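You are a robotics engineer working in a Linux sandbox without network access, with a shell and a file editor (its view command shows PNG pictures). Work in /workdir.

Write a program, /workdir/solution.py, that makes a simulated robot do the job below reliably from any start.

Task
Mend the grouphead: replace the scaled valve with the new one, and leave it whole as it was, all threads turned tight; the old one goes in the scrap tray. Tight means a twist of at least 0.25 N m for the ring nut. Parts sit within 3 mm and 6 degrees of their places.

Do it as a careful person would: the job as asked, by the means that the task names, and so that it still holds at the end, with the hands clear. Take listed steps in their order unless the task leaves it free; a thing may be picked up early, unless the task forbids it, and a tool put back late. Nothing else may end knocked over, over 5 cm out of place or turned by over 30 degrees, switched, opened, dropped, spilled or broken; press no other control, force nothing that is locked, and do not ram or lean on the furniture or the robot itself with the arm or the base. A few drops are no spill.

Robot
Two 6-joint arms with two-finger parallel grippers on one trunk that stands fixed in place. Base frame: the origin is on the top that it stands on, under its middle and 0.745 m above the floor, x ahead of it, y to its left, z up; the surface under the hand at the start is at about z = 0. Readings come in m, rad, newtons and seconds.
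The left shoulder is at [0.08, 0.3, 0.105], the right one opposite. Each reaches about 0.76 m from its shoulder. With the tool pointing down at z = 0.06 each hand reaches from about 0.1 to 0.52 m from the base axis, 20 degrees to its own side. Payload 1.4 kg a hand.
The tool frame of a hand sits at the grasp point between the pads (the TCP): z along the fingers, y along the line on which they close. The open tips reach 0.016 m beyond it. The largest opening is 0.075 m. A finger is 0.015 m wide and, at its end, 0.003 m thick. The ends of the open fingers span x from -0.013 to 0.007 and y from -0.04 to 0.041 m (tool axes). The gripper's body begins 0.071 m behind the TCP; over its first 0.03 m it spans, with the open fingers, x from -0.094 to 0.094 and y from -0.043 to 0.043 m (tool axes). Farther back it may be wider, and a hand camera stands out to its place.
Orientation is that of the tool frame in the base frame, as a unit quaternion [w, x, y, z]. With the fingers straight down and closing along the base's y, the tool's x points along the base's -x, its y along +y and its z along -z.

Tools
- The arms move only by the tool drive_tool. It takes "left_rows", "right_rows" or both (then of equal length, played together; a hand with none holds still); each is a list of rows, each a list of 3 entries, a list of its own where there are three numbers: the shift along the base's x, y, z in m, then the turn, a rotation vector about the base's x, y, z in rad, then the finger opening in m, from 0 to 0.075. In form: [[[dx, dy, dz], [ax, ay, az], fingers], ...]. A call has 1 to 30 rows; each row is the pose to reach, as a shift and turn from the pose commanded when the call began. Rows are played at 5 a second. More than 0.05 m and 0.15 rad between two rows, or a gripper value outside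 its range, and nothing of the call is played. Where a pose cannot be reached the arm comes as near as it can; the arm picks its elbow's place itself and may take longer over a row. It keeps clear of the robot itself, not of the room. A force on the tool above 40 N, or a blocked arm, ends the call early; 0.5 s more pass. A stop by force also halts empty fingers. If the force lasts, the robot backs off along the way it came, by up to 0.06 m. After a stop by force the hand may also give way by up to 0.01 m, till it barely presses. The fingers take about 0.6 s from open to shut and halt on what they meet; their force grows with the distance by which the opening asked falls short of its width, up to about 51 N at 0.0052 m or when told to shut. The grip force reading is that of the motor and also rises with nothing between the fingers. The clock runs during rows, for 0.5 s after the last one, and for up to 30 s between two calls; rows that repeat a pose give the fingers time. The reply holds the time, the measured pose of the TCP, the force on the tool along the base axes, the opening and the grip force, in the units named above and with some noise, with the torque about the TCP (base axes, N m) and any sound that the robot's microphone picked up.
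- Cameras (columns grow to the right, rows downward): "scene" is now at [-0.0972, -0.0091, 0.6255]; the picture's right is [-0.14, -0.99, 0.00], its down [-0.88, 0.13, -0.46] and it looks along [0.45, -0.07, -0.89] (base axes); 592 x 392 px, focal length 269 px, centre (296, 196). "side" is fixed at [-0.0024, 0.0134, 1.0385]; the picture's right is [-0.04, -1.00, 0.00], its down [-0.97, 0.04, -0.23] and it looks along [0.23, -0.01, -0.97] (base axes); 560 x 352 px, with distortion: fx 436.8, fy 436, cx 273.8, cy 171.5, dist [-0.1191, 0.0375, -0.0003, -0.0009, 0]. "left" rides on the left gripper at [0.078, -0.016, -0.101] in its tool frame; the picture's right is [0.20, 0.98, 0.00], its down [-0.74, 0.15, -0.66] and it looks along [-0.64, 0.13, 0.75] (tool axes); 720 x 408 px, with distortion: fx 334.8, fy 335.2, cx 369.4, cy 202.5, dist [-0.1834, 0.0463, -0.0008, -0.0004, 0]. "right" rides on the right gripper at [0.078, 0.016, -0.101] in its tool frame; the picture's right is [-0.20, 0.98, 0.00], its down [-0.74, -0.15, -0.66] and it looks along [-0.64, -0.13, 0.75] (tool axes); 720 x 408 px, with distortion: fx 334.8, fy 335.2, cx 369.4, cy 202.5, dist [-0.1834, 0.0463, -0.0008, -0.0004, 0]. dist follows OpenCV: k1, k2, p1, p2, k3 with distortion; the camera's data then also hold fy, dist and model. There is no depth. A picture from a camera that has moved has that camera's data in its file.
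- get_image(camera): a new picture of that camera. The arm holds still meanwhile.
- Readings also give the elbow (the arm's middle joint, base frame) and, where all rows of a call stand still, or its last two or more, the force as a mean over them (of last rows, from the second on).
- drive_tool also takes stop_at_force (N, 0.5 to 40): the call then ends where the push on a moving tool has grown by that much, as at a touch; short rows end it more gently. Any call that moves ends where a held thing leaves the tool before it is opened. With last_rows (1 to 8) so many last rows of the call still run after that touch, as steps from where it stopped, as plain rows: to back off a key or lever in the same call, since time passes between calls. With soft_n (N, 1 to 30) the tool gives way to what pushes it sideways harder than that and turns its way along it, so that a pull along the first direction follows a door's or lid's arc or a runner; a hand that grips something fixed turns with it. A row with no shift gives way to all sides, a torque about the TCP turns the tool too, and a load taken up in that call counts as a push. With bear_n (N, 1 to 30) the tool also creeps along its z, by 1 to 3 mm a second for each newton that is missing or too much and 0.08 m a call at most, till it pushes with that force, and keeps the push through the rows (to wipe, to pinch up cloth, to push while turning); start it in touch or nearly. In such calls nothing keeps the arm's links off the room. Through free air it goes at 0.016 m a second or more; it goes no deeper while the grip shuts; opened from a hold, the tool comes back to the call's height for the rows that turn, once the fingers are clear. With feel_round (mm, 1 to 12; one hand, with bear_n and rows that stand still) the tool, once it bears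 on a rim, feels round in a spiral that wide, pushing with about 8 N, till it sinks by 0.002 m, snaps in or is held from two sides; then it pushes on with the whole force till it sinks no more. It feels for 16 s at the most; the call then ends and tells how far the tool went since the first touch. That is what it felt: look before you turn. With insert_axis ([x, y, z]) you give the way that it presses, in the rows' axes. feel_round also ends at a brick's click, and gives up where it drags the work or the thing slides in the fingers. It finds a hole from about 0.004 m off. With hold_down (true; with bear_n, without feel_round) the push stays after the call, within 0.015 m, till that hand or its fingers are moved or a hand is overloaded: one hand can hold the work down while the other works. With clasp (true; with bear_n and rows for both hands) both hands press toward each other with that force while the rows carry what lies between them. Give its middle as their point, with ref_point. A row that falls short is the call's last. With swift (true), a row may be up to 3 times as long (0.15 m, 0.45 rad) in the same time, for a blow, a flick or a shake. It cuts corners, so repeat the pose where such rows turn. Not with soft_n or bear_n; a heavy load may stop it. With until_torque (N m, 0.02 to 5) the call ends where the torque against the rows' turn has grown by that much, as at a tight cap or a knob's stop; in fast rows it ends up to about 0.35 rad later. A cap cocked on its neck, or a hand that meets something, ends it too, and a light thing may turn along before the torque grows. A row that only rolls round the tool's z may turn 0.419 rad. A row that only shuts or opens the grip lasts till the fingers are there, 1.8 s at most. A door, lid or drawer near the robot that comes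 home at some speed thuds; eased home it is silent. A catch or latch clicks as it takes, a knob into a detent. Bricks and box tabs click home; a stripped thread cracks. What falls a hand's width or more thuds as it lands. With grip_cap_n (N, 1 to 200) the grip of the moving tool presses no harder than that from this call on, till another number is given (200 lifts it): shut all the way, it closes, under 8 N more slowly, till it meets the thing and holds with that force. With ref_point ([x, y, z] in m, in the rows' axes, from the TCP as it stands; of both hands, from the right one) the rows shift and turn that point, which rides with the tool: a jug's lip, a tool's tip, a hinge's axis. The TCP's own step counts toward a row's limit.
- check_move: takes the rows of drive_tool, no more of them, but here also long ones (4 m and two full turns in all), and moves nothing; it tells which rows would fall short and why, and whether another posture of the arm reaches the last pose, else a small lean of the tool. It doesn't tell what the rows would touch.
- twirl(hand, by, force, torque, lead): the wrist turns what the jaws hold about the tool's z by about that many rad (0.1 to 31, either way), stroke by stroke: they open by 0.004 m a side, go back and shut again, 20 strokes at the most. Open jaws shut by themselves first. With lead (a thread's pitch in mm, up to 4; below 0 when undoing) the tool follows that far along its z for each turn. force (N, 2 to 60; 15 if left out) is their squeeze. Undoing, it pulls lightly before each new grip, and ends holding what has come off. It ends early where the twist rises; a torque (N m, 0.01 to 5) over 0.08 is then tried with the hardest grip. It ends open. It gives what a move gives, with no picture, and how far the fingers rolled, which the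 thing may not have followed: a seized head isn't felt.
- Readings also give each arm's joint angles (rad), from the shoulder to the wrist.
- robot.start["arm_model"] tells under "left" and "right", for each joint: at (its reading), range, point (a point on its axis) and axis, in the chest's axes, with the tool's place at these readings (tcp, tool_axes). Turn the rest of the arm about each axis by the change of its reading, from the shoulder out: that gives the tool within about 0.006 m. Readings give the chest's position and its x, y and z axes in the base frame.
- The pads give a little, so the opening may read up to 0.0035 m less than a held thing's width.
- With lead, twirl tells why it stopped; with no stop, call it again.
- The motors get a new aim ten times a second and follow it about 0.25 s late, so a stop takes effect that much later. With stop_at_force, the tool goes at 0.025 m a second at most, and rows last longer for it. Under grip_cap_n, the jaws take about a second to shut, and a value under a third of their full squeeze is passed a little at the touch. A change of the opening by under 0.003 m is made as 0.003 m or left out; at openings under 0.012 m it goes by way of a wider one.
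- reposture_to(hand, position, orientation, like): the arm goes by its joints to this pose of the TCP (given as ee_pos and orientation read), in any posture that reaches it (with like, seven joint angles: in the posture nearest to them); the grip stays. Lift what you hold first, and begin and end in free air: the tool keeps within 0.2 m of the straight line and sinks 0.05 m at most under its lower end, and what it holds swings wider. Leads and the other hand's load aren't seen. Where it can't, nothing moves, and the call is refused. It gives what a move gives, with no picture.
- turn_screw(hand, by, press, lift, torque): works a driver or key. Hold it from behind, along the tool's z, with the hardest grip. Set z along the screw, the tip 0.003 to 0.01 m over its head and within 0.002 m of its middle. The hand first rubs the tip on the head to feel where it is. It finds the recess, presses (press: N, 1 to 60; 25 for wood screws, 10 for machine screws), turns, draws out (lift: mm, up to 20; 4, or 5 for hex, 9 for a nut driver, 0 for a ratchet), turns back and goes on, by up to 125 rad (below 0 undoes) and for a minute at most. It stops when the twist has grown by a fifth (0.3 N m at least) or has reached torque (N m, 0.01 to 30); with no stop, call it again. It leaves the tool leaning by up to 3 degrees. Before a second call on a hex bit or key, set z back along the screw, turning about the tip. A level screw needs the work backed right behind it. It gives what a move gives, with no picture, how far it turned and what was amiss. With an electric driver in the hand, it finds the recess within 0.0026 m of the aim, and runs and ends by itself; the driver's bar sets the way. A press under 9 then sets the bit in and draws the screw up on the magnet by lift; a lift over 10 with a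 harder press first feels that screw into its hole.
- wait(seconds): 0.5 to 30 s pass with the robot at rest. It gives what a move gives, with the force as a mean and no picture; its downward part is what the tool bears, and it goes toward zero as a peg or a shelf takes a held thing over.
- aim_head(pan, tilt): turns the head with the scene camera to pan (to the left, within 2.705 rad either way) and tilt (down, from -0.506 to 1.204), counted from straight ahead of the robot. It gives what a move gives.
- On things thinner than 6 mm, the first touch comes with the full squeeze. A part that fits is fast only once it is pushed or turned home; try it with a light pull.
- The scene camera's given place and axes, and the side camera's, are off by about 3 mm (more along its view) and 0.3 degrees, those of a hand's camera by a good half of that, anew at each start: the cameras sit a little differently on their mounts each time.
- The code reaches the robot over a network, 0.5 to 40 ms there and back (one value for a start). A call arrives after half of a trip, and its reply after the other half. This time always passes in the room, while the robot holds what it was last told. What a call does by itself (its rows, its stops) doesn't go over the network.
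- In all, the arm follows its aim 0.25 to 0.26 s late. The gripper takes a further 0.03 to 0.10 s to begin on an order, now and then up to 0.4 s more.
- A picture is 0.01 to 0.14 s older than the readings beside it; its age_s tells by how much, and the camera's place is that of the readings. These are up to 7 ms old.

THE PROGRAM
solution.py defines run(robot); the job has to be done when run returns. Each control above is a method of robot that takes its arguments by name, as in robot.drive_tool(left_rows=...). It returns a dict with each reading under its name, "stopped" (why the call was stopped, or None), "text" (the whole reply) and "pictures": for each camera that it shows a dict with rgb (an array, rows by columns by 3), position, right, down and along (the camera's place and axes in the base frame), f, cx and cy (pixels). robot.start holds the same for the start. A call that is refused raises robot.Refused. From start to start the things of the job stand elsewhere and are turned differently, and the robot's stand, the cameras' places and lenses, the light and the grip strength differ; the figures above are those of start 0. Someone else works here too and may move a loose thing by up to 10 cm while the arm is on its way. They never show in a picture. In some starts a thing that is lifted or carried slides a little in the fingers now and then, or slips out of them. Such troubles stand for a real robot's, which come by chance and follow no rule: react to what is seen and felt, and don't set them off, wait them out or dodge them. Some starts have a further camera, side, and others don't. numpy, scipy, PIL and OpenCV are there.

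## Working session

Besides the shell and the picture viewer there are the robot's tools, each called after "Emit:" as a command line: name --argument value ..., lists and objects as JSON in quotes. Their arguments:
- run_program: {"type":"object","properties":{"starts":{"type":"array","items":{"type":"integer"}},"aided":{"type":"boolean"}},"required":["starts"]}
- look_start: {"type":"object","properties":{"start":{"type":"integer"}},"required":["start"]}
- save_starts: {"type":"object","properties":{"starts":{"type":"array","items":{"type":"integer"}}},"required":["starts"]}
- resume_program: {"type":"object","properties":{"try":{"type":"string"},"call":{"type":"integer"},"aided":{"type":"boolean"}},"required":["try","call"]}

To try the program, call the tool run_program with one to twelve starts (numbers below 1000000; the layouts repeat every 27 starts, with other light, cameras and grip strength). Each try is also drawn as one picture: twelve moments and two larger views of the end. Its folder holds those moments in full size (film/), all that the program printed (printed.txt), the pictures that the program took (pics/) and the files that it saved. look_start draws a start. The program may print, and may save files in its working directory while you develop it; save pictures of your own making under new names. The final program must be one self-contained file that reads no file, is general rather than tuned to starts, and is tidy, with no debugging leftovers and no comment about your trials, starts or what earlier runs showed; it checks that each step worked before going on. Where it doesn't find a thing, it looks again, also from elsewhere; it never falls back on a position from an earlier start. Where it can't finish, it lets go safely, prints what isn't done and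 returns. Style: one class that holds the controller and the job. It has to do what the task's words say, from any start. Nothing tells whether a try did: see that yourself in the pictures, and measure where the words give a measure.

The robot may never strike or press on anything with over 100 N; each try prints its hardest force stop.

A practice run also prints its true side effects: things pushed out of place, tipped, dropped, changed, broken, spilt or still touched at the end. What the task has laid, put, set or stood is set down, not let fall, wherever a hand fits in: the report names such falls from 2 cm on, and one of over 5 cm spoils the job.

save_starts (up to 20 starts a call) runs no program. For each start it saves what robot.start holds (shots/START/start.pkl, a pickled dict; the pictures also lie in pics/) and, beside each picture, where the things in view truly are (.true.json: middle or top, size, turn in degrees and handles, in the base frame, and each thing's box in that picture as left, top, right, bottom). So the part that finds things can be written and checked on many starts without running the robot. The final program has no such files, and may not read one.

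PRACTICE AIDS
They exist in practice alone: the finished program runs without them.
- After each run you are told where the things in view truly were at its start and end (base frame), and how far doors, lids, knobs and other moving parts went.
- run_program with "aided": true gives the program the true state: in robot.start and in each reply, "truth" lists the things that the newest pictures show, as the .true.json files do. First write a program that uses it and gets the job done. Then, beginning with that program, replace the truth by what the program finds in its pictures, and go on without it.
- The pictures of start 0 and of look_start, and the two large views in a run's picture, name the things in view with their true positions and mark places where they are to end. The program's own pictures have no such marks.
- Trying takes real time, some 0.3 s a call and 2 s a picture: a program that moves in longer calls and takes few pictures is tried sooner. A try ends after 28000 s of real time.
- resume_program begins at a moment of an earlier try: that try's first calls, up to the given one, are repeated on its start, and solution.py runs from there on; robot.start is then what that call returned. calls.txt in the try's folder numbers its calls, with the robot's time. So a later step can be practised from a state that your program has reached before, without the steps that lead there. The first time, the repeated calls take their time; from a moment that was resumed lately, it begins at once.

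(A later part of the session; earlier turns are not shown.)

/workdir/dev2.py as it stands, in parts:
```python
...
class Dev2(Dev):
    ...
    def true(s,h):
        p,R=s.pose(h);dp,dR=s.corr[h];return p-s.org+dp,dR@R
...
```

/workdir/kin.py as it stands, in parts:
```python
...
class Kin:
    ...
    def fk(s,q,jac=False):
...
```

```bash
cd /workdir; cat dev2.py; cat vis.py; cat trk.py
```

```text
from dev import *
from trk import *
g0=dict(G);g0.update(px0=-0.1101,py=0.0601,pz=0.0267,pr=0.005,ux0=0.0503,ux1=0.0625,uz=0.0832,bx1=0.1097,s1x=0.0452,s2x=0.0452,s1y=-0.1352,s2y=-0.1953,sz=0.0278,sr=0.01,sh=0.0036,gx=0.05,gy=0.12,nr=0.0234,nz0=0.0877,nz1=0.1075)
class Dev2(Dev):
    def __init__(s,robot,org):
        super().__init__(robot); s.org=np.array(org,float); s.corr={h:(np.zeros(3),np.eye(3)) for h in('left','right')}; s.nut=True
    def fix(s,h):
        c=s.pic(h);cam,p,R,mask=setup(h,c,s.last,s.org)
        c2,info=track(cam,lambda e:[m for m in model(g0,e,s.nut) if m[0]!='peg'],mask,p)
        dR=c2.R@cam.R.T;pt=c2.t+dR@(p-cam.t);s.corr[h]=(pt-p,dR)
        print('  fix',h,'true',np.round(pt*1000,1),'z axis',np.round(np.degrees((dR@R)[:2,2]),1),'corr',np.round((pt-p)*1000,1),np.round(np.degrees(rv(dR)),1),round(info['w'].sum()),'sd',np.round(np.sqrt(np.diag(info['cov']))[:3]*1000,2))
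        return pt,dR@R
    def true(s,h):
        p,R=s.pose(h);dp,dR=s.corr[h];return p-s.org+dp,dR@R
    def goto(s,h,p,R,j=False,it=0,**k):
        dp,dR=s.corr[h];pr=np.array(p)+s.org-dp;Rr=dR.T@R
        r=(s.jmove if j else s.move)(h,pr,Rr,**k)
        for _ in range(it):
            pm,Rm=s.pose(h);r=s.move(h,s.cmd[h][0]+pr-pm,Rr@Rm.T@s.cmd[h][1])
        return r
    def truth(s,*names):
        for t in s.log[-1][2].get('truth',[]):
            if 'centre' in t and not any(w in t['name'] for w in('leaflet','board','tray','spare')): print('     ',t['name'],t['centre'],t['size'],t['yaw'],t['tilt'],t['foot_top_z'])
import numpy as np,cv2,pickle,json
from scipy.spatial.transform import Rotation as Rot
np.set_printoptions(precision=4,suppress=True,linewidth=200)
def rot(v): return Rot.from_rotvec(v).as_matrix()
class Cam:
    def __init__(s,c):
        s.R=Rot.from_matrix(np.array([c['right'],c['down'],c['along']]).T).as_matrix(); s.t=np.array(c['position'],float)
        s.f=np.array([c['f'],c.get('fy',c['f'])]); s.c=np.array([c['cx'],c['cy']]); s.d=np.array(c.get('dist',np.zeros(5)),float)
        s.rgb=c.get('rgb')
    def at(s,R,t):
        import copy; o=copy.copy(s); o.R=R;o.t=np.array(t,float); return o
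    def proj(s,P):
        X=(np.asarray(P,float)-s.t)@s.R
        z=np.maximum(X[...,2],1e-4); x=X[...,0]/z;y=X[...,1]/z
        r2=np.minimum(x*x+y*y,4);k1,k2,p1,p2,k3=s.d;g=1+r2*(k1+r2*(k2+r2*k3))
        return np.stack([x*g+2*p1*x*y+p2*(r2+2*x*x),y*g+p1*(r2+2*y*y)+2*p2*x*y],-1)*s.f+s.c
    def ray(s,uv):
        uv=np.asarray(uv,float); n=(uv-s.c)/s.f; p=n.copy();k1,k2,p1,p2,k3=s.d
        for _ in range(25):
            x,y=p[...,0],p[...,1];r2=x*x+y*y;g=1+r2*(k1+r2*(k2+r2*k3))
            p=np.stack([(n[...,0]-2*p1*x*y-p2*(r2+2*x*x))/g,(n[...,1]-p1*(r2+2*y*y)-2*p2*x*y)/g],-1)
        v=np.concatenate([p,np.ones_like(p[...,:1])],-1)@s.R.T
        return v/np.linalg.norm(v,axis=-1,keepdims=True)
    def onz(s,uv,z):
        v=s.ray(uv); return s.t+v*((z-s.t[2])/v[...,2])[...,None]
def tri(O,D):
    A=sum(np.eye(3)-np.outer(d,d) for d in D);b=sum((np.eye(3)-np.outer(d,d))@o for o,d in zip(O,D))
    p=np.linalg.solve(A,b); return p,[np.linalg.norm(np.cross(p-o,d)) for o,d in zip(O,D)]
def shots(run):
    """pictures of a logged run: (name, picture dict, last readings)"""
    log=pickle.load(open(f'{run}/log.pkl','rb')); out=[]; last=None
    for n,k,r in log:
        if 'left_ee_pos' in r: last=r
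        if n=='get_image': out.append((k['camera'],r['pictures'][k['camera']],last))
    return out
from vis import *
from dev import q2R
G=dict(px0=-0.110,px1=0.065,py=0.060,pz=0.022,pr=0.003,ux0=0.050,ux1=0.065,uy=0.045,uz=0.082,ur=0.003,
       bx0=-0.140,bx1=0.110,by0=-0.25,by1=0.25,bz=0.012,
       s1x=0.045,s1y=-0.135,s2x=0.045,s2y=-0.195,sz=0.024,sr=0.009,sh=0.003,gx=0.06,gy=0.11,gz=0.027,gr=0.004,
       dx=-0.06,nx=0.,ny=0.,nr=0.0238,nz0=0.087,nz1=0.106,cz=0.131,cr=0.012)
EZ=np.array([0,0,1.])
def seg(a,b,o,step):
    a=np.array(a,float);b=np.array(b,float);n=max(1,int(round(step if step>=1 else np.linalg.norm(b-a)/step)))
    t=(np.arange(n)+.5)/n;T=(b-a)/np.linalg.norm(b-a)
    return np.hstack([a+t[:,None]*(b-a),np.tile(T,(n,1)),np.tile(o,(n,1))])
def box_outline(lo,hi,r,eye,step=0.005,skip=()):
    lo=np.array(lo)+r;hi=np.array(hi)-r;out=[];I=np.eye(3)
    for k in range(3):
        i,j=(k+1)%3,(k+2)%3
        for si in(-1,1):
            for sj in(-1,1):
                a=lo.copy();a[i]=hi[i] if si>0 else lo[i];a[j]=hi[j] if sj>0 else lo[j];b=a.copy();b[k]=hi[k]
                v=np.array([(eye-a)[i]*si,(eye-a)[j]*sj]);D=np.linalg.norm(v);ph=np.arctan2(v[1],v[0]);dl=np.arccos(r/D)
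                for th in(ph+dl,ph-dl):
                    if np.cos(th)>0 and np.sin(th)>0:
                        o=I[i]*si*np.cos(th)+I[j]*sj*np.sin(th);out.append(seg(a+r*o,b+r*o,o,step))
    return np.vstack(out)
def circle(c,r,n,axis=EZ):
    u=np.cross(axis,[1,0,0.] if abs(axis[0])<.9 else [0,1.,0]);u/=np.linalg.norm(u);v=np.cross(axis,u)
    a=np.arange(n)*2*np.pi/n;O=np.outer(np.cos(a),u)+np.outer(np.sin(a),v)
    return np.hstack([c+r*O,np.cross(axis,O),O])
def flanks(c0,c1,r,eye,n):
    c0=np.array(c0,float);c1=np.array(c1,float);ax=(c1-c0)/np.linalg.norm(c1-c0);v=eye-c0;v=v-ax*(v@ax);D=np.linalg.norm(v)
    if D<=r*1.05: return np.zeros((0,9))
    v/=D;w=np.cross(ax,v);cs=r/D;sn=np.sqrt(1-cs*cs)
    return np.vstack([seg(c0+r*o,c1+r*o,o,n) for o in(v*cs+w*sn,v*cs-w*sn)])
def hit_box(P,D,lo,hi,t1=1.):
    with np.errstate(all='ignore'):
        a=(np.array(lo)-P)/D;b=(np.array(hi)-P)/D
    return np.maximum(np.minimum(a,b).max(1),0)<np.minimum(np.maximum(a,b).min(1),t1)
def hit_cyl(P,D,c,r,z0,z1,t1=1.):
    with np.errstate(all='ignore'):
        a=(z0-P[:,2])/D[:,2];b=(z1-P[:,2])/D[:,2]
    lo=np.maximum(np.minimum(a,b),0);hi=np.minimum(np.maximum(a,b),t1)
    Q=P[:,:2]-c;t=np.clip(-(Q*D[:,:2]).sum(1)/((D[:,:2]**2).sum(1)+1e-12),lo,hi)
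    return (lo<hi)&(np.linalg.norm(Q+t[:,None]*D[:,:2],axis=1)<r)
def hidden(P,eye,g,top=0.135):
    D=eye-P
    return hit_cyl(P,D,[g['dx'],0],0.044,0.02,0.07)|hit_cyl(P,D,[0,0],0.027,0.02,0.108)|hit_cyl(P,D,[0,0],0.016,0.02,top)|hit_box(P,D,[-0.03,-0.02,0.02],[0.05,0.02,0.07])|hit_box(P,D,[-0.01,-0.043,0.04],[0.01,0,0.06])|hit_box(P,D,[0.04,-0.038,0.025],[0.05,0.038,0.078])
def model(g,eye,nut=True,vis=True):
    out=[]
    def add(E,pol,name,hid=None):
        if len(E): out.append((name,E,pol,np.zeros(len(E),bool) if hid is None else hid))
    plo,phi=[g['px0'],-g['py'],g['bz']],[g['px1'],g['py'],g['pz']];ulo,uhi=[g['ux0'],-g['uy'],g['pz']-0.005],[g['ux1'],g['uy'],g['uz']]
    def hid(P,up=True):
        h=hidden(P,eye,g)
        if up: h|=hit_box(P,eye-P,np.array(ulo)-.002,np.array(uhi)+.002)
        return h
    def hid2(P): return hid(P)|hit_box(P,eye-P,np.array(plo)-.002,np.array(phi)+.002)
    E=box_outline(plo,phi,g['pr'],eye);add(E,1,'plate',hid(E[:,:3]))
    E=box_outline(ulo,uhi,g['ur'],eye);P=E[:,:3];add(E,1,'upright',hid(P,False)|hit_box(P,P-eye,np.array(plo)-.002,np.array(phi)+.002)|(P[:,2]<g['pz']))
    z=g['bz'];C=[(g['bx0'],g['by0'],z),(g['bx1'],g['by0'],z),(g['bx1'],g['by1'],z),(g['bx0'],g['by1'],z)]
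    for k,o in enumerate([(0,-1,0),(1,0,0),(0,1,0),(-1,0,0)]):
        E=seg(C[k],C[(k+1)%4],o,[25,50,25,50][k]);near=(eye-C[k])@o>-0.003
        add(E,-1 if near else 0,'board%d%s'%(k,'n' if near else ''),hid2(E[:,:3]))
    for k in'12':
        c=np.array([g['s'+k+'x'],g['s'+k+'y'],g['sz']]);E=circle(c,g['sh'],8);add(E,1,'hole'+k,hid2(E[:,:3]))
        E=circle(c,g['sr'],16);add(E,-1,'sock'+k,hid2(E[:,:3])|((eye-E[:,:3])[:,:2]*E[:,6:8]).sum(1).__lt__(0))
    E=circle(np.array([g['gx'],g['gy'],g['gz']]),g['gr'],12);add(E,-1,'peg',hid2(E[:,:3])|((eye-E[:,:3])[:,:2]*E[:,6:8]).sum(1).__lt__(0))
    if nut:
        c=np.array([g['nx'],g['ny'],0])
        add(flanks(c+EZ*(g['nz0']+.002),c+EZ*(g['nz1']-.002),g['nr'],eye,5),2,'nutside')
        E=circle(c+EZ*g['nz0'],g['nr'],36);add(E,2,'nutlow',((eye-E[:,:3])*E[:,6:]).sum(1)<0.01)
        E=circle(c+EZ*g['nz1'],g['nr'],36);add(E,2,'nuttop',(((eye-E[:,:3])*E[:,6:]).sum(1)>-0.01)|hit_cyl(E[:,:3],eye-E[:,:3],[0,0],0.016,0.1,0.133))
    return out
# fingers: tool frame, |y| measured from the inner face
FING=np.array([[7.5,0,14],[8.5,2.5,13],[-4,0,14],[8.5,7.5,-13.7],[-24,0,-14],[8.5,26.5,-50],[8.5,26,-72],[8.5,0,-72],[-45,0,-45],[-45,0,-72],[-20,26,-72]])/1000
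def grip_mask(h,op,cam_tool,grow=5):
    m=np.zeros((408,720),np.uint8)
    def poly(P):
        P=np.array(P);Q=(P[:,None]*np.linspace(0,1,6)[:,None,None,None]+P[None]*np.linspace(1,0,6)[:,None,None,None]).reshape(-1,3)
        cv2.fillConvexPoly(m,cv2.convexHull(np.round(cam_tool.proj(Q)).astype(np.int32)),1)
    for s in(-1,1):
        F=(FING+[0,op/2,0])*[1,s,1]
        poly(F[:5]);poly(F[3:])
    s=1 if h=='left' else -1
    poly([[x,s*(op/2+y),z] for x in(0.009,-0.01) for y in(-0.037,0.026) for z in(-0.064,-0.085)])
    poly([[x,y,z] for x in(0.012,-0.01) for y in(-0.045,0.045) for z in(-0.071,-0.09)])
    m[385:,150:600]=1
    return cv2.dilate(m,np.ones((2*grow+1,)*2,np.uint8))
def channels(rgb):
    f=rgb.astype(np.float32);g=np.log(f.mean(2)+12)
    y=np.log(f[...,2]+12)-np.log((f[...,0]+f[...,1])/2+12)
    return g,y
def profiles(img,u,n,L,w=1.):
    s=np.arange(-L-1,L+1.01,0.5);t=np.stack([-n[:,1],n[:,0]],1);acc=0
    for k in(-w,0,w):
        X=(u[:,None]+s[None,:,None]*n[:,None]+k*t[:,None]).astype(np.float32)
        acc=acc+cv2.remap(img,X[...,0],X[...,1],cv2.INTER_LINEAR,borderMode=cv2.BORDER_REPLICATE)
    acc/=3
    return s[2:-2],(acc[:,4:]+acc[:,3:-1]-acc[:,1:-3]-acc[:,:-4])/2
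def project_edges(cam,E):
    u=cam.proj(E[:,:3]);t=cam.proj(E[:,:3]+2e-4*E[:,3:6])-u;t/=np.linalg.norm(t,axis=1)[:,None]+1e-12
    n=np.stack([t[:,1],-t[:,0]],1);n*=np.sign(((cam.proj(E[:,:3]+2e-4*E[:,6:9])-u)*n).sum(1))[:,None]
    return u,n
def gather(cam,M,mask):
    E=np.vstack([m[1] for m in M]);pol=np.concatenate([[m[2]]*len(m[1]) for m in M]);hid=np.concatenate([m[3] for m in M])
    name=np.concatenate([[m[0]]*len(m[1]) for m in M])
    u,n=project_edges(cam,E);H,W=cam.rgb.shape[:2]
    X=(E[:,:3]-cam.t)@cam.R
    ok=~hid&(u[:,0]>3)&(u[:,0]<W-4)&(u[:,1]>3)&(u[:,1]<H-4)&(X[:,2]>0.02)
    if mask is not None: ok&=mask[np.clip(u[:,1],0,H-1).astype(int),np.clip(u[:,0],0,W-1).astype(int)]==0
    return E,pol,name,u,n,ok
def response(ch,u,n,pol,L,mask=None):
    s,r=profiles(ch[0],u,n,L)
    r=np.where(pol[:,None]==0,np.abs(r),r*np.sign(pol)[:,None])
    if (pol==2).any(): r[pol==2]=profiles(ch[1],u[pol==2],n[pol==2],L)[1]
    if mask is not None:
        X=(u[:,None]+s[None,:,None]*n[:,None]).astype(np.float32);r=r*(cv2.remap(mask,X[...,0],X[...,1],cv2.INTER_NEAREST,borderValue=1)==0)
    return s,r
def peaks(s,r,sig):
    k=np.clip(np.argmax(r*np.exp(-.5*(s/sig)**2)*np.pad((r[:,1:-1]>=r[:,2:])&(r[:,1:-1]>r[:,:-2]),((0,0),(1,1))),1),1,len(s)-2);i=np.arange(len(r))
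    a,b,c=r[i,k-1],r[i,k],r[i,k+1]
    return s[k]+0.5*np.clip(0.5*(a-c)/np.minimum(a-2*b+c,-1e-9),-1,1),np.where((b>=a)&(b>=c),b,0)
def nudge(cam,d,piv):
    Rm=rot(d[3:]);return cam.at(Rm@cam.R,piv+Rm@(cam.t-piv)+d[:3])
def jac(cam,P,n,piv):
    u=cam.proj(P);return np.stack([((nudge(cam,1e-5*e,piv).proj(P)-u)*n).sum(1)/1e-5 for e in np.eye(6)],1)
def track(cam,modelf,mask,piv,sig=(0.006,0.06),rng=np.random.default_rng(0)):
    ch=channels(cam.rgb);S=np.repeat(sig,3);tot=np.zeros(6)
    # coarse: sample
    for rnd,(L,blur,k) in enumerate([(44,4,1.),(24,2.5,0.4),(10,1.2,0.15)]):
        E,pol,name,u,n,ok=gather(cam,modelf(cam.t),mask);E,pol,u,n=E[ok],pol[ok],u[ok],n[ok]
        s,r=response(ch,u,n,pol,L,mask);r=np.clip(r,0,0.35)
        r=cv2.GaussianBlur(cv2.dilate(r.astype(np.float32),np.ones((1,int(2*blur)|1))),(0,1),blur*2)
        J=jac(cam,E[:,:3],n,piv);mu=np.zeros(6);C=np.diag((S*k)**2)
        for it in range(6):
            D=rng.multivariate_normal(mu,C,1500);ix=np.clip(np.round((D@J.T+L)*2).astype(int),0,len(s)-1)
            sc=r[np.arange(len(r))[None],ix].sum(1)-0.3*(((D+tot)/S)**2).sum(1);b=D[np.argsort(-sc)[:25]];mu=b.mean(0);C=np.cov(b.T)*1.5+np.diag((S*0.01)**2)
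        cam=nudge(cam,b[0],piv);tot+=b[0]
    for L,c in[(5,2),(4,1.5),(3,1),(3,0.8),(3,0.8)]:
        E,pol,name,u,n,ok=gather(cam,modelf(cam.t),mask);E,pol,name,u,n=E[ok],pol[ok],name[ok],u[ok],n[ok]
        d,a=peaks(*response(ch,u,n,pol,L,mask),L/1.5);w0=np.clip((a-0.02)/0.1,0,1);J=jac(cam,E[:,:3],n,piv);x=np.zeros(6)
        for _ in range(5):
            w=w0/(1+((d-J@x)/c)**2)**2/0.5**2;A=(J.T*w)@J+np.diag(S**-2.);x=np.linalg.solve(A,(J.T*w)@d-tot/S**2)
        cam=nudge(cam,x,piv);tot+=x
    return cam,dict(d=d-J@x,a=a,w=w*.25,name=name,u=u,n=n,pt=u+d[:,None]*n,cov=np.linalg.inv(A),tot=tot)
def draw(cam,M,mask,sc=2):
    im=cv2.resize((255*(cam.rgb[...,::-1]/255.)**0.7).astype(np.uint8),None,fx=sc,fy=sc,interpolation=cv2.INTER_CUBIC)
    E,pol,name,u,n,ok=gather(cam,M,mask)
    for p in u[ok]: cv2.circle(im,tuple(np.round((p+.5)*sc-.5).astype(int)),1,(0,255,0),-1)
    if mask is not None:
        for c in cv2.findContours(mask,cv2.RETR_LIST,cv2.CHAIN_APPROX_NONE)[0]: cv2.polylines(im,[(c*sc).astype(np.int32)],True,(255,0,0))
    return im
def setup(h,c,r,org):
    cam=Cam(c);cam=cam.at(cam.R,cam.t-org);R=q2R(r[h+'_orientation']);p=np.array(r[h+'_ee_pos'])-org
    return cam,p,R,grip_mask(h,r[h+'_opening'],cam.at(R.T@cam.R,R.T@(cam.t-p)))
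```

View /workdir/start0/pics/000_scene.png

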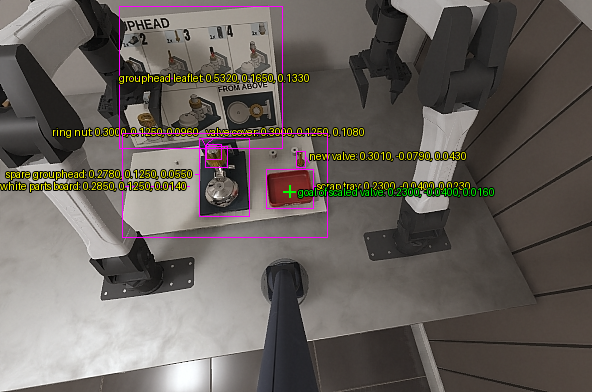

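```bash
cd /workdir; cat mont.py crop.py; ls runs/010_start0 runs/010_start0/pics | head -80; cat shots/0/pics/*scene.true.json | head -80
```

```text
import sys,cv2,numpy as np
# usage: mont.py out cols scale files...
out,cols,sc=sys.argv[1],int(sys.argv[2]),float(sys.argv[3])
ims=[]
for f in sys.argv[4:]:
    im=cv2.imread(f)
    im=cv2.resize(im,None,fx=sc,fy=sc,interpolation=cv2.INTER_CUBIC if sc>1 else cv2.INTER_AREA)
    cv2.putText(im,f.split('/')[-1][:-4],(5,18),0,0.55,(0,255,0),1); ims.append(im)
H=max(i.shape[0] for i in ims);W=max(i.shape[1] for i in ims)
rows=(len(ims)+cols-1)//cols
M=np.zeros((rows*H,cols*W,3),np.uint8)
for k,i in enumerate(ims): M[k//cols*H:k//cols*H+i.shape[0],k%cols*W:k%cols*W+i.shape[1]]=i
cv2.imwrite(out,M)
import sys,cv2,numpy as np
# usage: crop.py out scale cols file:x0,y0,x1,y1 ...
out,sc,cols=sys.argv[1],float(sys.argv[2]),int(sys.argv[3])
ims=[]
for a in sys.argv[4:]:
    f,b=a.split(':'); x0,y0,x1,y1=map(int,b.split(','))
    im=cv2.imread(f)[y0:y1,x0:x1]
    im=(255*(im/255.)**0.75).astype(np.uint8)
    im=cv2.resize(im,None,fx=sc,fy=sc,interpolation=cv2.INTER_CUBIC)
    cv2.putText(im,f.split('/')[-1][:-4],(5,18),0,0.55,(0,255,0),1); ims.append(im)
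H=max(i.shape[0] for i in ims);W=max(i.shape[1] for i in ims)
rows=(len(ims)+cols-1)//cols
M=np.zeros((rows*H,cols*W,3),np.uint8)
for k,i in enumerate(ims): M[k//cols*H:k//cols*H+i.shape[0],k%cols*W:k%cols*W+i.shape[1]]=i
cv2.imwrite(out,M)
runs/010_start0:
calls.txt
film
film.png
log.pkl
pics
printed.txt
solution.py

runs/010_start0/pics:
206_left.json
206_left.png
210_left.json
210_left.png
212_left.json
212_left.png
214_left.json
214_left.png
217_left.json
217_left.png
222_left.json
222_left.png
223_right.json
223_right.png
227_left.json
227_left.png
231_left.json
231_left.png
233_left.json
233_left.png
234_right.json
234_right.png
237_left.json
237_left.png
238_right.json
238_right.png
242_left.json
242_left.png
246_left.json
246_left.png
248_left.json
248_left.png
250_left.json
250_left.png
253_left.json
253_left.png
257_left.json
257_left.png
258_right.json
258_right.png
262_left.json
262_left.png
266_left.json
266_left.png
269_left.json
269_left.png
270_right.json
270_right.png
272_left.json
272_left.png
273_right.json
273_right.png
275_left.json
275_left.png
277_left.json
277_left.png
278_right.json
278_right.png
{"time_s": 0.0, "things": [{"name": "new valve", "centre": [0.301, -0.079, 0.043], "size": [0.022, 0.022, 0.062], "yaw": -7.0, "tilt": 0, "foot_top_z": [0.012, 0.074], "box": [296, 151, 305, 167]}, {"name": "valve cover", "centre": [0.3, 0.125, 0.108], "size": [0.035, 0.035, 0.046], "yaw": -90.0, "tilt": 0, "foot_top_z": [0.085, 0.131], "box": [206, 144, 221, 159]}, {"name": "ring nut", "centre": [0.3, 0.125, 0.096], "size": [0.048, 0.048, 0.019], "yaw": -90.0, "tilt": 0, "foot_top_z": [0.087, 0.106], "box": [205, 146, 227, 167]}, {"name": "scrap tray", "top": [0.23, -0.04, 0.016], "size": [0.1, 0.08], "yaw": 90.0}, {"name": "grouphead leaflet", "centre":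 [0.532, 0.165, 0.133], "size": [0.42, 0.193, 0.265], "yaw": -90.0, "tilt": 0, "foot_top_z": [0.0, 0.265], "box": [119, 6, 282, 148]}, {"name": "spare grouphead", "centre": [0.278, 0.125, 0.055], "size": [0.12, 0.175, 0.085], "yaw": -90.0, "tilt": 0, "foot_top_z": [0.012, 0.097], "box": [199, 138, 249, 216]}, {"name": "white parts board", "centre": [0.285, 0.125, 0.014], "size": [0.5, 0.25, 0.027], "yaw": -90.0, "tilt": 0, "foot_top_z": [0.0, 0.027], "box": [122, 133, 327, 237]}, {"name": "scrap tray", "centre": [0.23, -0.04, 0.023], "size": [0.11, 0.09, 0.022], "yaw": -90.0, "tilt": 0, "foot_top_z": [0.012, 0.034], "box": [266, 169, 313, 208]}]}
```

```bash
cd /workdir; P=runs/010_start0/pics; python mont.py tmp/a.png 3 0.9 $P/217_left.png $P/222_left.png $P/223_right.png $P/242_left.png $P/248_left.png $P/257_left.png $P/262_left.png $P/269_left.png $P/270_right.png $P/272_left.png $P/277_left.png $P/278_right.png
```

```text
(no output)
```

View /workdir/tmp/a.png

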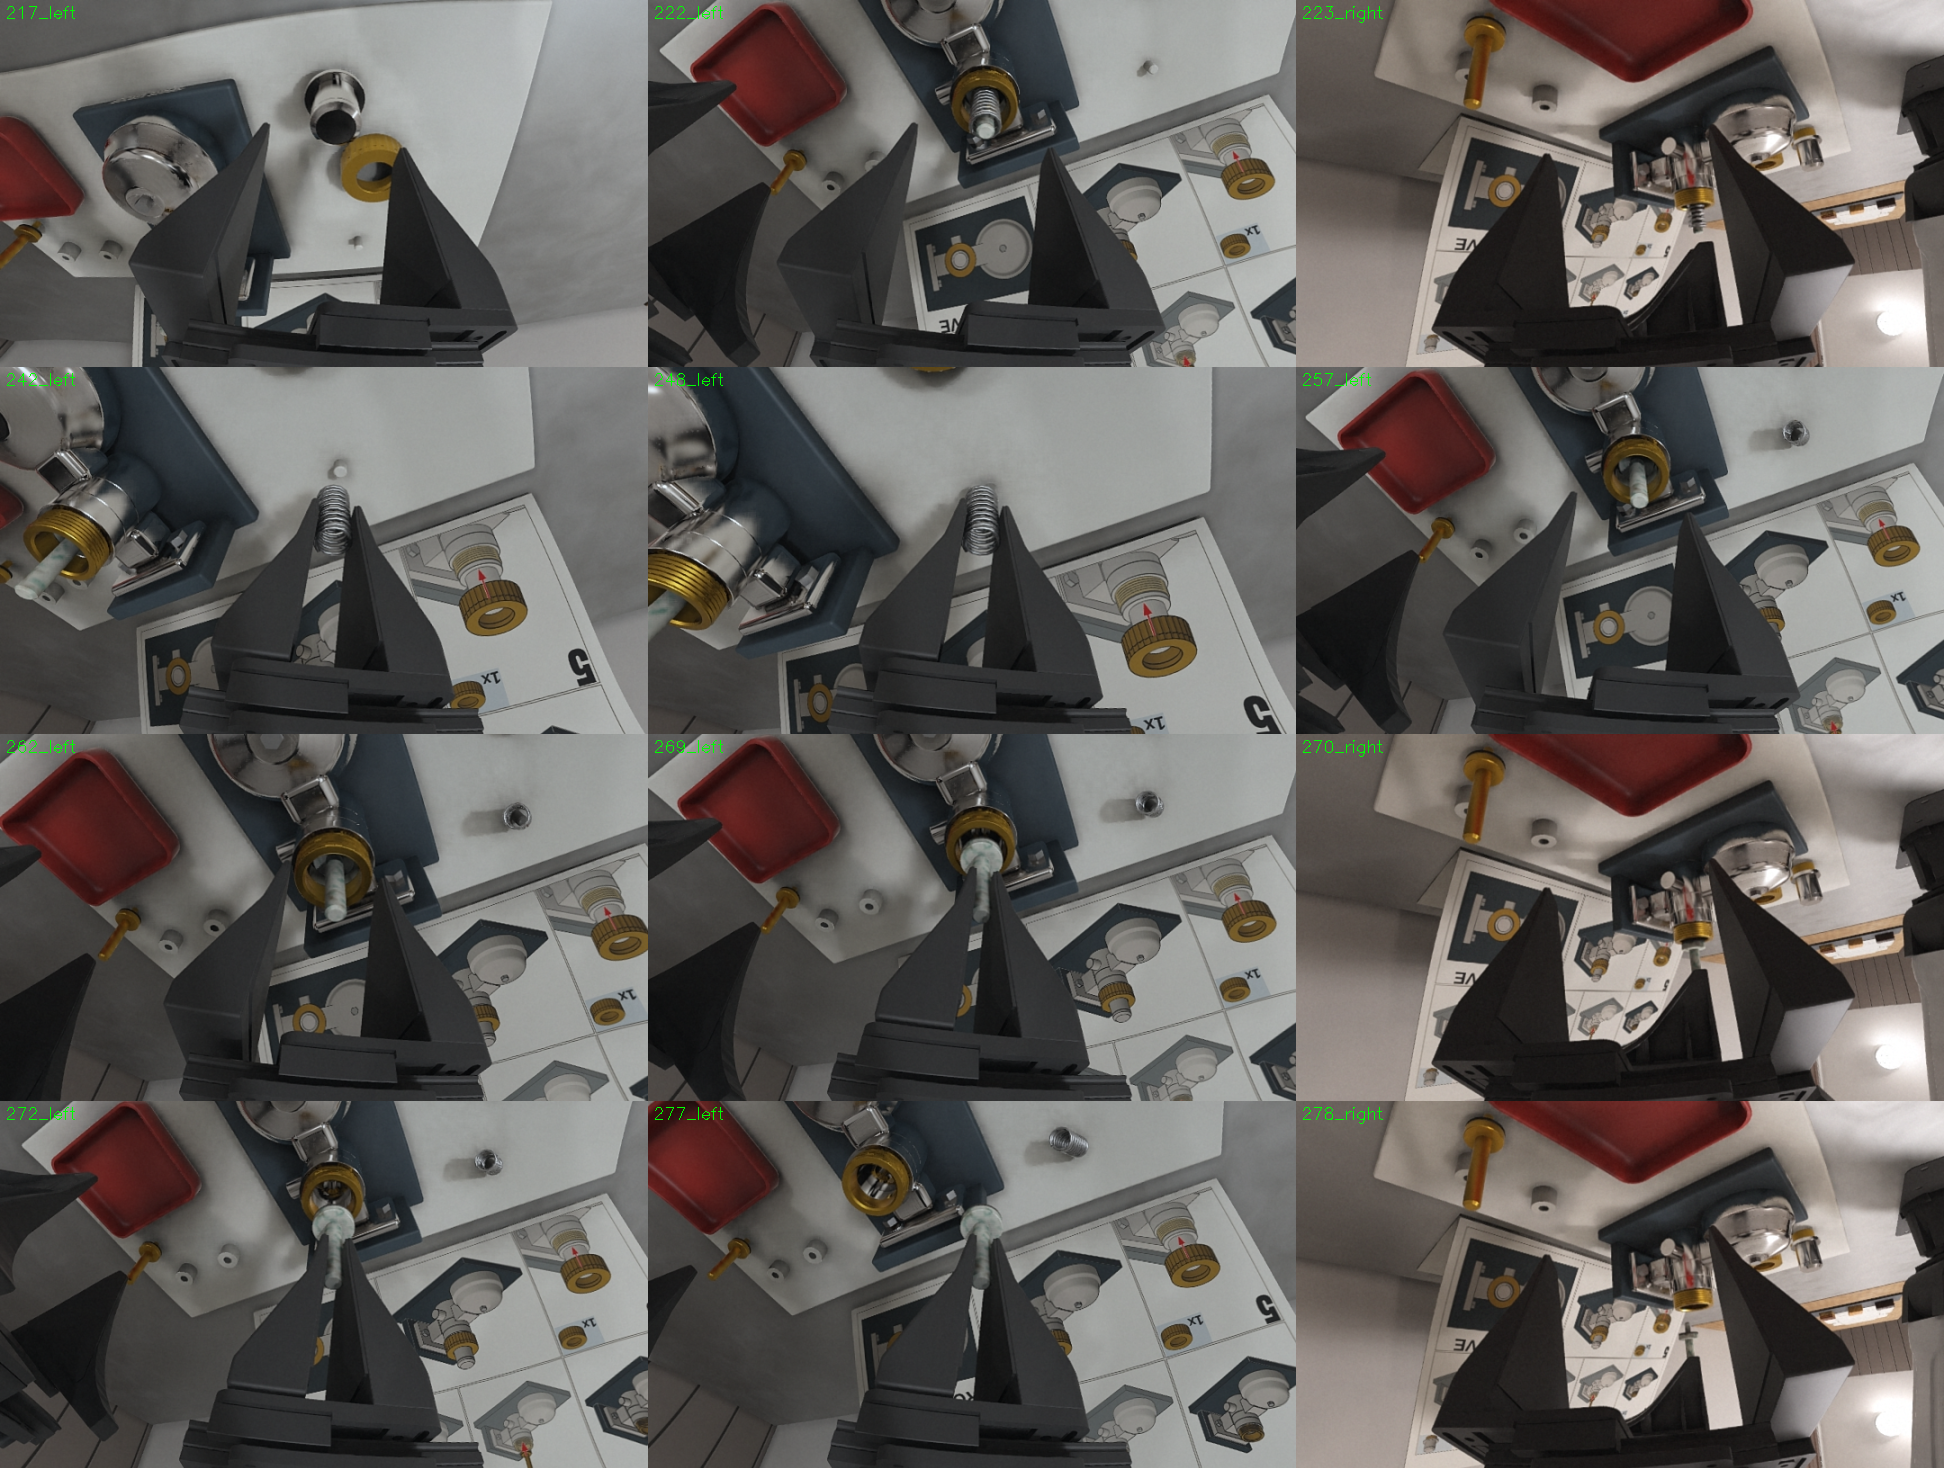

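```bash
cd /workdir; cat > t2.py <<'E'
import pickle,json,glob,numpy as np
from kin import *
np.set_printoptions(precision=4,suppress=True,linewidth=200)
for n in (0,7):
  st=pickle.load(open(f'shots/{n}/start.pkl','rb'))
  for h in ('left','right'):
    K=Kin(st,h)
    p,R,J,P=K.fk(np.zeros(6),True)
    print(n,h,st['chest position'],'tcp',p,'\n',R,'\n',np.hstack([P,J[3:].T,K.rng]))
    if n: break
for n in range(27):
    T={t['name']:t for f in glob.glob(f'shots/{n}/pics/*.true.json') for t in json.load(open(f))['things'] if 'centre' in t}
    v=T.get('new valve');g=T['ring nut']['centre'];l=T['grouphead leaflet'];tr=T['scrap tray']
    st=pickle.load(open(f'shots/{n}/start.pkl','rb'))
    print(n,g[:2],'valve',v and (v['centre'],v['tilt'],v['yaw']),'leaf',l['centre'][:2],l['yaw'],'tray',tr['centre'][:2],tr['yaw'],st['chest position'])
E
python t2.py
```

```text
0 left [0.0001, -0.0001, 0.1049] tcp [0.064  0.1336 0.6879] 
 [[ 1.     -0.0001 -0.0001]
 [-0.0001  0.     -1.    ]
 [ 0.0001  1.      0.    ]] 
 [[ 0.0601  0.2999  0.064   0.      0.     -1.     -2.5831  3.0194]
 [ 0.0801  0.2999  0.1049  0.0001  1.      0.     -1.5359  2.0595]
 [ 0.0801  0.2999  0.369   0.0001  1.      0.      0.0349  3.0543]
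 [ 0.0201  0.2999  0.6139  0.0001  1.      0.     -1.5359  1.5359]
 [-0.0195  0.2999  0.6879 -1.      0.0001 -0.0001  0.0349  3.1067]
 [ 0.02    0.2646  0.6879  0.0001  1.      0.     -2.0595  2.0595]]
0 right [0.0001, -0.0001, 0.1049] tcp [ 0.0641 -0.1338  0.6879] 
 [[ 1.     -0.0001  0.    ]
 [-0.      0.      1.    ]
 [-0.0001 -1.      0.    ]] 
 [[ 0.0601 -0.3001  0.064   0.      0.      1.     -2.5831  3.0194]
 [ 0.0801 -0.3     0.1049  0.      1.      0.     -1.5359  2.0595]
 [ 0.0801 -0.3001  0.369   0.      1.     -0.      0.0349  3.0543]
 [ 0.0201 -0.3001  0.614   0.      1.     -0.     -1.5359  1.5359]
 [-0.0194 -0.3001  0.6879  1.     -0.     -0.      0.0349  3.1067]
 [ 0.0201 -0.2648  0.688   0.0001  1.      0.     -2.0595  2.0595]]
7 left [0.0001, -0.0001, 0.1049] tcp [0.064  0.1335 0.6879] 
 [[ 1.     -0.0001 -0.    ]
 [-0.     -0.     -1.    ]
 [ 0.0001  1.     -0.    ]] 
 [[ 0.0601  0.2999  0.064   0.      0.     -1.     -2.5831  3.0194]
 [ 0.0801  0.2999  0.1049 -0.      1.      0.     -1.5359  2.0595]
 [ 0.0801  0.2999  0.3689 -0.      1.     -0.      0.0349  3.0543]
 [ 0.0201  0.2999  0.6139 -0.      1.     -0.     -1.5359  1.5359]
 [-0.0194  0.2999  0.6879 -1.     -0.     -0.0001  0.0349  3.1067]
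 [ 0.02    0.2646  0.6879 -0.      1.      0.     -2.0595  2.0595]]
0 [0.3, 0.125] valve ([0.301, -0.079, 0.043], 0, -7.0) leaf [0.532, 0.165] -90.0 tray [0.23, -0.04] -90.0 [0.0001, -0.0001, 0.1049]
1 [0.35, 0.175] valve ([0.4, -0.05, 0.043], 0, -139.0) leaf [0.623, 0.316] -90.0 tray [0.28, 0.01] -90.0 [0.0, 0.0, 0.1051]
2 [0.3, 0.125] valve ([0.41, -0.05, 0.017], 115, -146.0) leaf [0.544, 0.22] -85.0 tray [0.256, -0.009] -92.0 [0.0, 0.0001, 0.1052]
3 [0.3, 0.075] valve ([0.394, 0.092, 0.043], 0, 66.0) leaf [0.571, 0.162] -90.0 tray [0.23, -0.09] -90.0 [0.0001, 0.0001, 0.1051]
4 [0.3, 0.025] valve ([0.375, -0.19, 0.043], 0, -53.0) leaf [0.549, 0.185] -92.0 tray [0.23, -0.14] -90.0 [0.0, 0.0, 0.105]
5 [0.3, 0.075] valve ([0.438, -0.079, 0.009], 99, 60.0) leaf [0.553, 0.143] -87.0 tray [0.23, -0.09] -90.0 [0.0, -0.0002, 0.105]
6 [0.3, 0.075] valve ([0.325, -0.041, 0.043], 0, 50.0) leaf [0.539, 0.236] -93.0 tray [0.23, -0.09] -90.0 [0.0, -0.0, 0.1051]
7 [0.35, 0.125] valve ([0.384, -0.05, 0.043], 0, -158.0) leaf [0.602, 0.215] -85.0 tray [0.28, -0.04] -90.0 [0.0001, -0.0001, 0.1049]
8 [0.35, 0.125] valve ([0.415, 0.015, 0.043], 0, 78.0) leaf [0.611, 0.258] -88.0 tray [0.309, -0.017] 16.0 [-0.0001, 0.0001, 0.1051]
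9 [0.3, 0.125] valve ([0.389, 0.012, 0.043], 0, -136.0) leaf [0.541, 0.12] -90.0 tray [0.269, -0.037] 38.0 [-0.0001, -0.0001, 0.1051]
10 [0.35, 0.025] valve ([0.358, -0.1, 0.043], 0, -109.0) leaf [0.602, 0.086] -93.0 tray [0.28, -0.14] -90.0 [-0.0, -0.0, 0.1051]
11 [0.3, 0.075] valve ([0.381, -0.152, 0.043], 0, -60.0) leaf [0.544, 0.243] -93.0 tray [0.25, -0.091] -111.0 [0.0001, -0.0001, 0.105]
12 [0.35, 0.125] valve ([0.44, -0.095, 0.043], 0, 90.0) leaf [0.59, 0.159] -86.0 tray [0.28, -0.04] -90.0 [-0.0001, 0.0001, 0.1049]
13 [0.35, 0.125] valve ([0.448, 0.049, 0.043], 0, -37.0) leaf [0.594, 0.137] -92.0 tray [0.28, -0.04] -90.0 [0.0001, 0.0, 0.105]
14 [0.3, 0.075] valve ([0.324, -0.069, 0.043], 0, 178.0) leaf [0.563, 0.121] -90.0 tray [0.23, -0.09] -90.0 [0.0001, -0.0002, 0.1049]
15 [0.35, 0.125] valve ([0.415, -0.076, 0.043], 0, 32.0) leaf [0.602, 0.279] -92.0 tray [0.28, -0.04] -90.0 [-0.0002, 0.0001, 0.1048]
16 [0.35, 0.125] valve ([0.357, -0.092, 0.043], 0, 6.0) leaf [0.593, 0.118] -93.0 tray [0.28, -0.04] -90.0 [-0.0002, 0.0001, 0.105]
17 [0.35, 0.125] valve ([0.441, -0.09, 0.043], 0, -89.0) leaf [0.594, 0.212] -93.0 tray [0.311, -0.059] -70.0 [0.0001, 0.0001, 0.1049]
18 [0.3, 0.075] valve ([0.414, -0.097, 0.031], 0, 28.0) leaf [0.549, 0.192] -88.0 tray [0.252, -0.087] -26.0 [0.0001, -0.0001, 0.1051]
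19 [0.3, 0.075] valve ([0.388, -0.091, 0.043], 0, 153.0) leaf [0.548, 0.196] -84.0 tray [0.23, -0.09] -90.0 [-0.0001, -0.0, 0.105]
20 [0.35, 0.025] valve ([0.38, -0.209, 0.043], 0, -97.0) leaf [0.608, 0.036] -88.0 tray [0.328, -0.117] 104.0 [-0.0, 0.0, 0.105]
21 [0.35, 0.125] valve ([0.38, -0.194, 0.009], 99, 76.0) leaf [0.608, 0.232] -92.0 tray [0.28, -0.04] -90.0 [-0.0, -0.0, 0.1052]
22 [0.35, 0.125] valve ([0.392, -0.108, 0.043], 0, 179.0) leaf [0.581, 0.27] -90.0 tray [0.28, -0.04] -90.0 [-0.0001, 0.0002, 0.105]
23 [0.35, -0.025] valve ([0.367, -0.226, 0.043], 0, 32.0) leaf [0.599, 0.065] -90.0 tray [0.28, -0.19] -90.0 [0.0, -0.0, 0.105]
24 [0.3, 0.075] valve ([0.36, -0.067, 0.021], 99, 159.0) leaf [0.531, 0.112] -88.0 tray [0.23, -0.09] -90.0 [-0.0, -0.0, 0.105]
25 [0.3, 0.075] valve ([0.411, -0.141, 0.017], 115, 78.0) leaf [0.531, 0.218] -90.0 tray [0.23, -0.09] -90.0 [0.0001, 0.0, 0.1049]
26 [0.3, 0.025] valve ([0.251, -0.321, 0.009], 99, -28.0) leaf [0.55, 0.096] -94.0 tray [0.247, -0.131] -108.0 [0.0, 0.0001, 0.1052]
```

```bash
cd /workdir; ls runs/010_start0/film; df -h /workdir | tail -1; head -c 900 runs/010_start0/calls.txt; python - <<'E'
import pickle
log=pickle.load(open('runs/010_start0/log.pkl','rb'))
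for n,k,r in log[1:4]:
    print(n,{a:b for a,b in r.items() if a not in('pictures','truth')})
    for c in r.get('pictures',{}).values(): print({a:b for a,b in c.items() if a!='rgb'})
E
```

```text
00_200s.png
01_211s.png
02_211s.png
03_223s.png
04_235s.png
05_235s.png
06_249s.png
07_249s.png
08_262s.png
09_277s.png
10_277s.png
11_283s.png
/dev/vda        252G  1.9G   80G   3% /
1 2.0 s drive_tool
2 3.5 s drive_tool
3 3.5 s get_image
4 4.8 s drive_tool
5 5.8 s drive_tool
6 5.8 s get_image
7 7.3 s drive_tool
8 8.2 s drive_tool
9 11.3 s drive_tool
10 12.3 s drive_tool
11 13.2 s drive_tool
12 13.2 s get_image
13 14.8 s drive_tool
14 16.1 s drive_tool
15 18.9 s drive_tool
16 22.2 s drive_tool
17 22.3 s get_image
18 23.4 s drive_tool
19 23.5 s get_image
20 24.7 s drive_tool
21 26.0 s drive_tool
22 26.0 s get_image
23 32.0 s drive_tool
24 32.9 s drive_tool
25 33.8 s drive_tool
26 33.8 s get_image
27 35.4 s drive_tool
28 36.8 s drive_tool
29 39.5 s drive_tool
30 42.9 s drive_tool
31 42.9 s get_image
32 44.1 s drive_tool
33 44.1 s get_image
34 45.2 s drive_tool
35 46.6 s drive_tool
36 46.6 s get_image
37 52.5 s drive_tool
38 53.5 s drive_tool
39 54.4 s drive_tool
40 54.4 s get_image
41 55.9 s drive_tool
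42 57.2 s drive_tool
43 60.0 s drive_tool
44 63.3 s drive_tool
45 6get_image {'stopped': None, 'text': 'taken', 'taken': ''}
{'position': array([0.2332, 0.0829, 0.267 ]), 'right': array([-0.4935,  0.8696,  0.0149]), 'down': array([0.6534, 0.3593, 0.6663]), 'along': array([ 0.574 ,  0.3386, -0.7455]), 'f': 334.8, 'cx': 369.4, 'cy': 202.5, 'fy': 335.2, 'dist': array([-0.1834,  0.0463, -0.0008, -0.0004,  0.    ]), 'model': 'radial', 'age_s': 0.036}
drive_tool {'stopped': None, 'text': "clock: 222.8\nleft_ee_pos: [0.2817, 0.1916, 0.1671]\nleft_orientation: [-0.01, -0.098, 0.995, 0.015]\nleft_ft_force: [1.7, -1.7, 0.5]\nleft_ft_torque: [0.04, -0.01, 0.04]\nleft_opening: 0.0254\nleft_gripper_force: 22.8\nleft_joint angles: [0.37, 0.082, 0.0, 1.578, 1.515, 1.588, 0.567]\nleft_elbow: [0.099, 0.2851, 0.3681]\nright_ee_pos: [0.2411, -0.0219, 0.1184]\nright_orientation: [0.254, -0.455, 0.842, 0.141]\nright_ft_force: [1.7, 0.6, 1.0]\nright_ft_torque: [0.0, -0.03, -0.02]\nright_opening: 0.0749\nright_gripper_force: 0.2\nright_joint angles: [0.99, -0.138, 0.0, 2.044, 0.646, 1.564, 0.0]\nright_elbow: [0.0511, -0.3139, 0.3672]\nleft joints allow a turn about the tool's z of: [2.793, -1.396]\nchest position: [0.0001, -0.0001, 0.1049]\nchest axes: [[1.0, 0.0, 0.0], [0.0, 1.0, 0.0], [0.0, 0.0, 1.0]]\nhead pan, tilt: [-0.143, 1.094]", 'clock': 222.8, 'left_ee_pos': [0.2817, 0.1916, 0.1671], 'left_orientation': [-0.01, -0.098, 0.995, 0.015], 'left_ft_force': [1.7, -1.7, 0.5], 'left_ft_torque': [0.04, -0.01, 0.04], 'left_opening': 0.0254, 'left_gripper_force': 22.8, 'left_joint angles': [0.37, 0.082, 0.0, 1.578, 1.515, 1.588, 0.567], 'left_elbow': [0.099, 0.2851, 0.3681], 'right_ee_pos': [0.2411, -0.0219, 0.1184], 'right_orientation': [0.254, -0.455, 0.842, 0.141], 'right_ft_force': [1.7, 0.6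, 1.0], 'right_ft_torque': [0.0, -0.03, -0.02], 'right_opening': 0.0749, 'right_gripper_force': 0.2, 'right_joint angles': [0.99, -0.138, 0.0, 2.044, 0.646, 1.564, 0.0], 'right_elbow': [0.0511, -0.3139, 0.3672], "left joints allow a turn about the tool's z of": [2.793, -1.396], 'chest position': [0.0001, -0.0001, 0.1049], 'chest axes': [[1.0, 0.0, 0.0], [0.0, 1.0, 0.0], [0.0, 0.0, 1.0]], 'head pan, tilt': [-0.143, 1.094]}
drive_tool {'stopped': None, 'text': "clock: 224.3\nleft_ee_pos: [0.2091, 0.2443, 0.122]\nleft_orientation: [-0.016, 0.151, 0.988, 0.012]\nleft_ft_force: [1.7, -2.1, 0.9]\nleft_ft_torque: [0.04, 0.05, 0.04]\nleft_opening: 0.0254\nleft_gripper_force: 22.9\nleft_joint angles: [0.361, -0.232, 0.0, 2.047, 1.361, 1.588, 0.058]\nleft_elbow: [0.0221, 0.314, 0.3622]\nright_ee_pos: [0.241, -0.0219, 0.1184]\nright_orientation: [0.254, -0.455, 0.842, 0.141]\nright_ft_force: [0.7, 1.9, 1.2]\nright_ft_torque: [0.0, 0.03, -0.03]\nright_opening: 0.0749\nright_gripper_force: 0.1\nright_joint angles: [0.99, -0.138, 0.0, 2.044, 0.646, 1.564, 0.0]\nright_elbow: [0.0511, -0.3139, 0.3672]\nleft joints allow a turn about the tool's z of: [2.269, -2.094]\nchest position: [0.0001, -0.0001, 0.1049]\nchest axes: [[1.0, 0.0, 0.0], [0.0, 1.0, 0.0], [0.0, 0.0, 1.0]]\nhead pan, tilt: [-0.143, 1.094]", 'clock': 224.3, 'left_ee_pos': [0.2091, 0.2443, 0.122], 'left_orientation': [-0.016, 0.151, 0.988, 0.012], 'left_ft_force': [1.7, -2.1, 0.9], 'left_ft_torque': [0.04, 0.05, 0.04], 'left_opening': 0.0254, 'left_gripper_force': 22.9, 'left_joint angles': [0.361, -0.232, 0.0, 2.047, 1.361, 1.588, 0.058], 'left_elbow': [0.0221, 0.314, 0.3622], 'right_ee_pos': [0.241, -0.0219, 0.1184], 'right_orientation': [0.254, -0.455, 0.842, 0.141], 'right_ft_force': [0.7, 1.9, 1.2], 'right_ft_torque':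 [0.0, 0.03, -0.03], 'right_opening': 0.0749, 'right_gripper_force': 0.1, 'right_joint angles': [0.99, -0.138, 0.0, 2.044, 0.646, 1.564, 0.0], 'right_elbow': [0.0511, -0.3139, 0.3672], "left joints allow a turn about the tool's z of": [2.269, -2.094], 'chest position': [0.0001, -0.0001, 0.1049], 'chest axes': [[1.0, 0.0, 0.0], [0.0, 1.0, 0.0], [0.0, 0.0, 1.0]], 'head pan, tilt': [-0.143, 1.094]}
```

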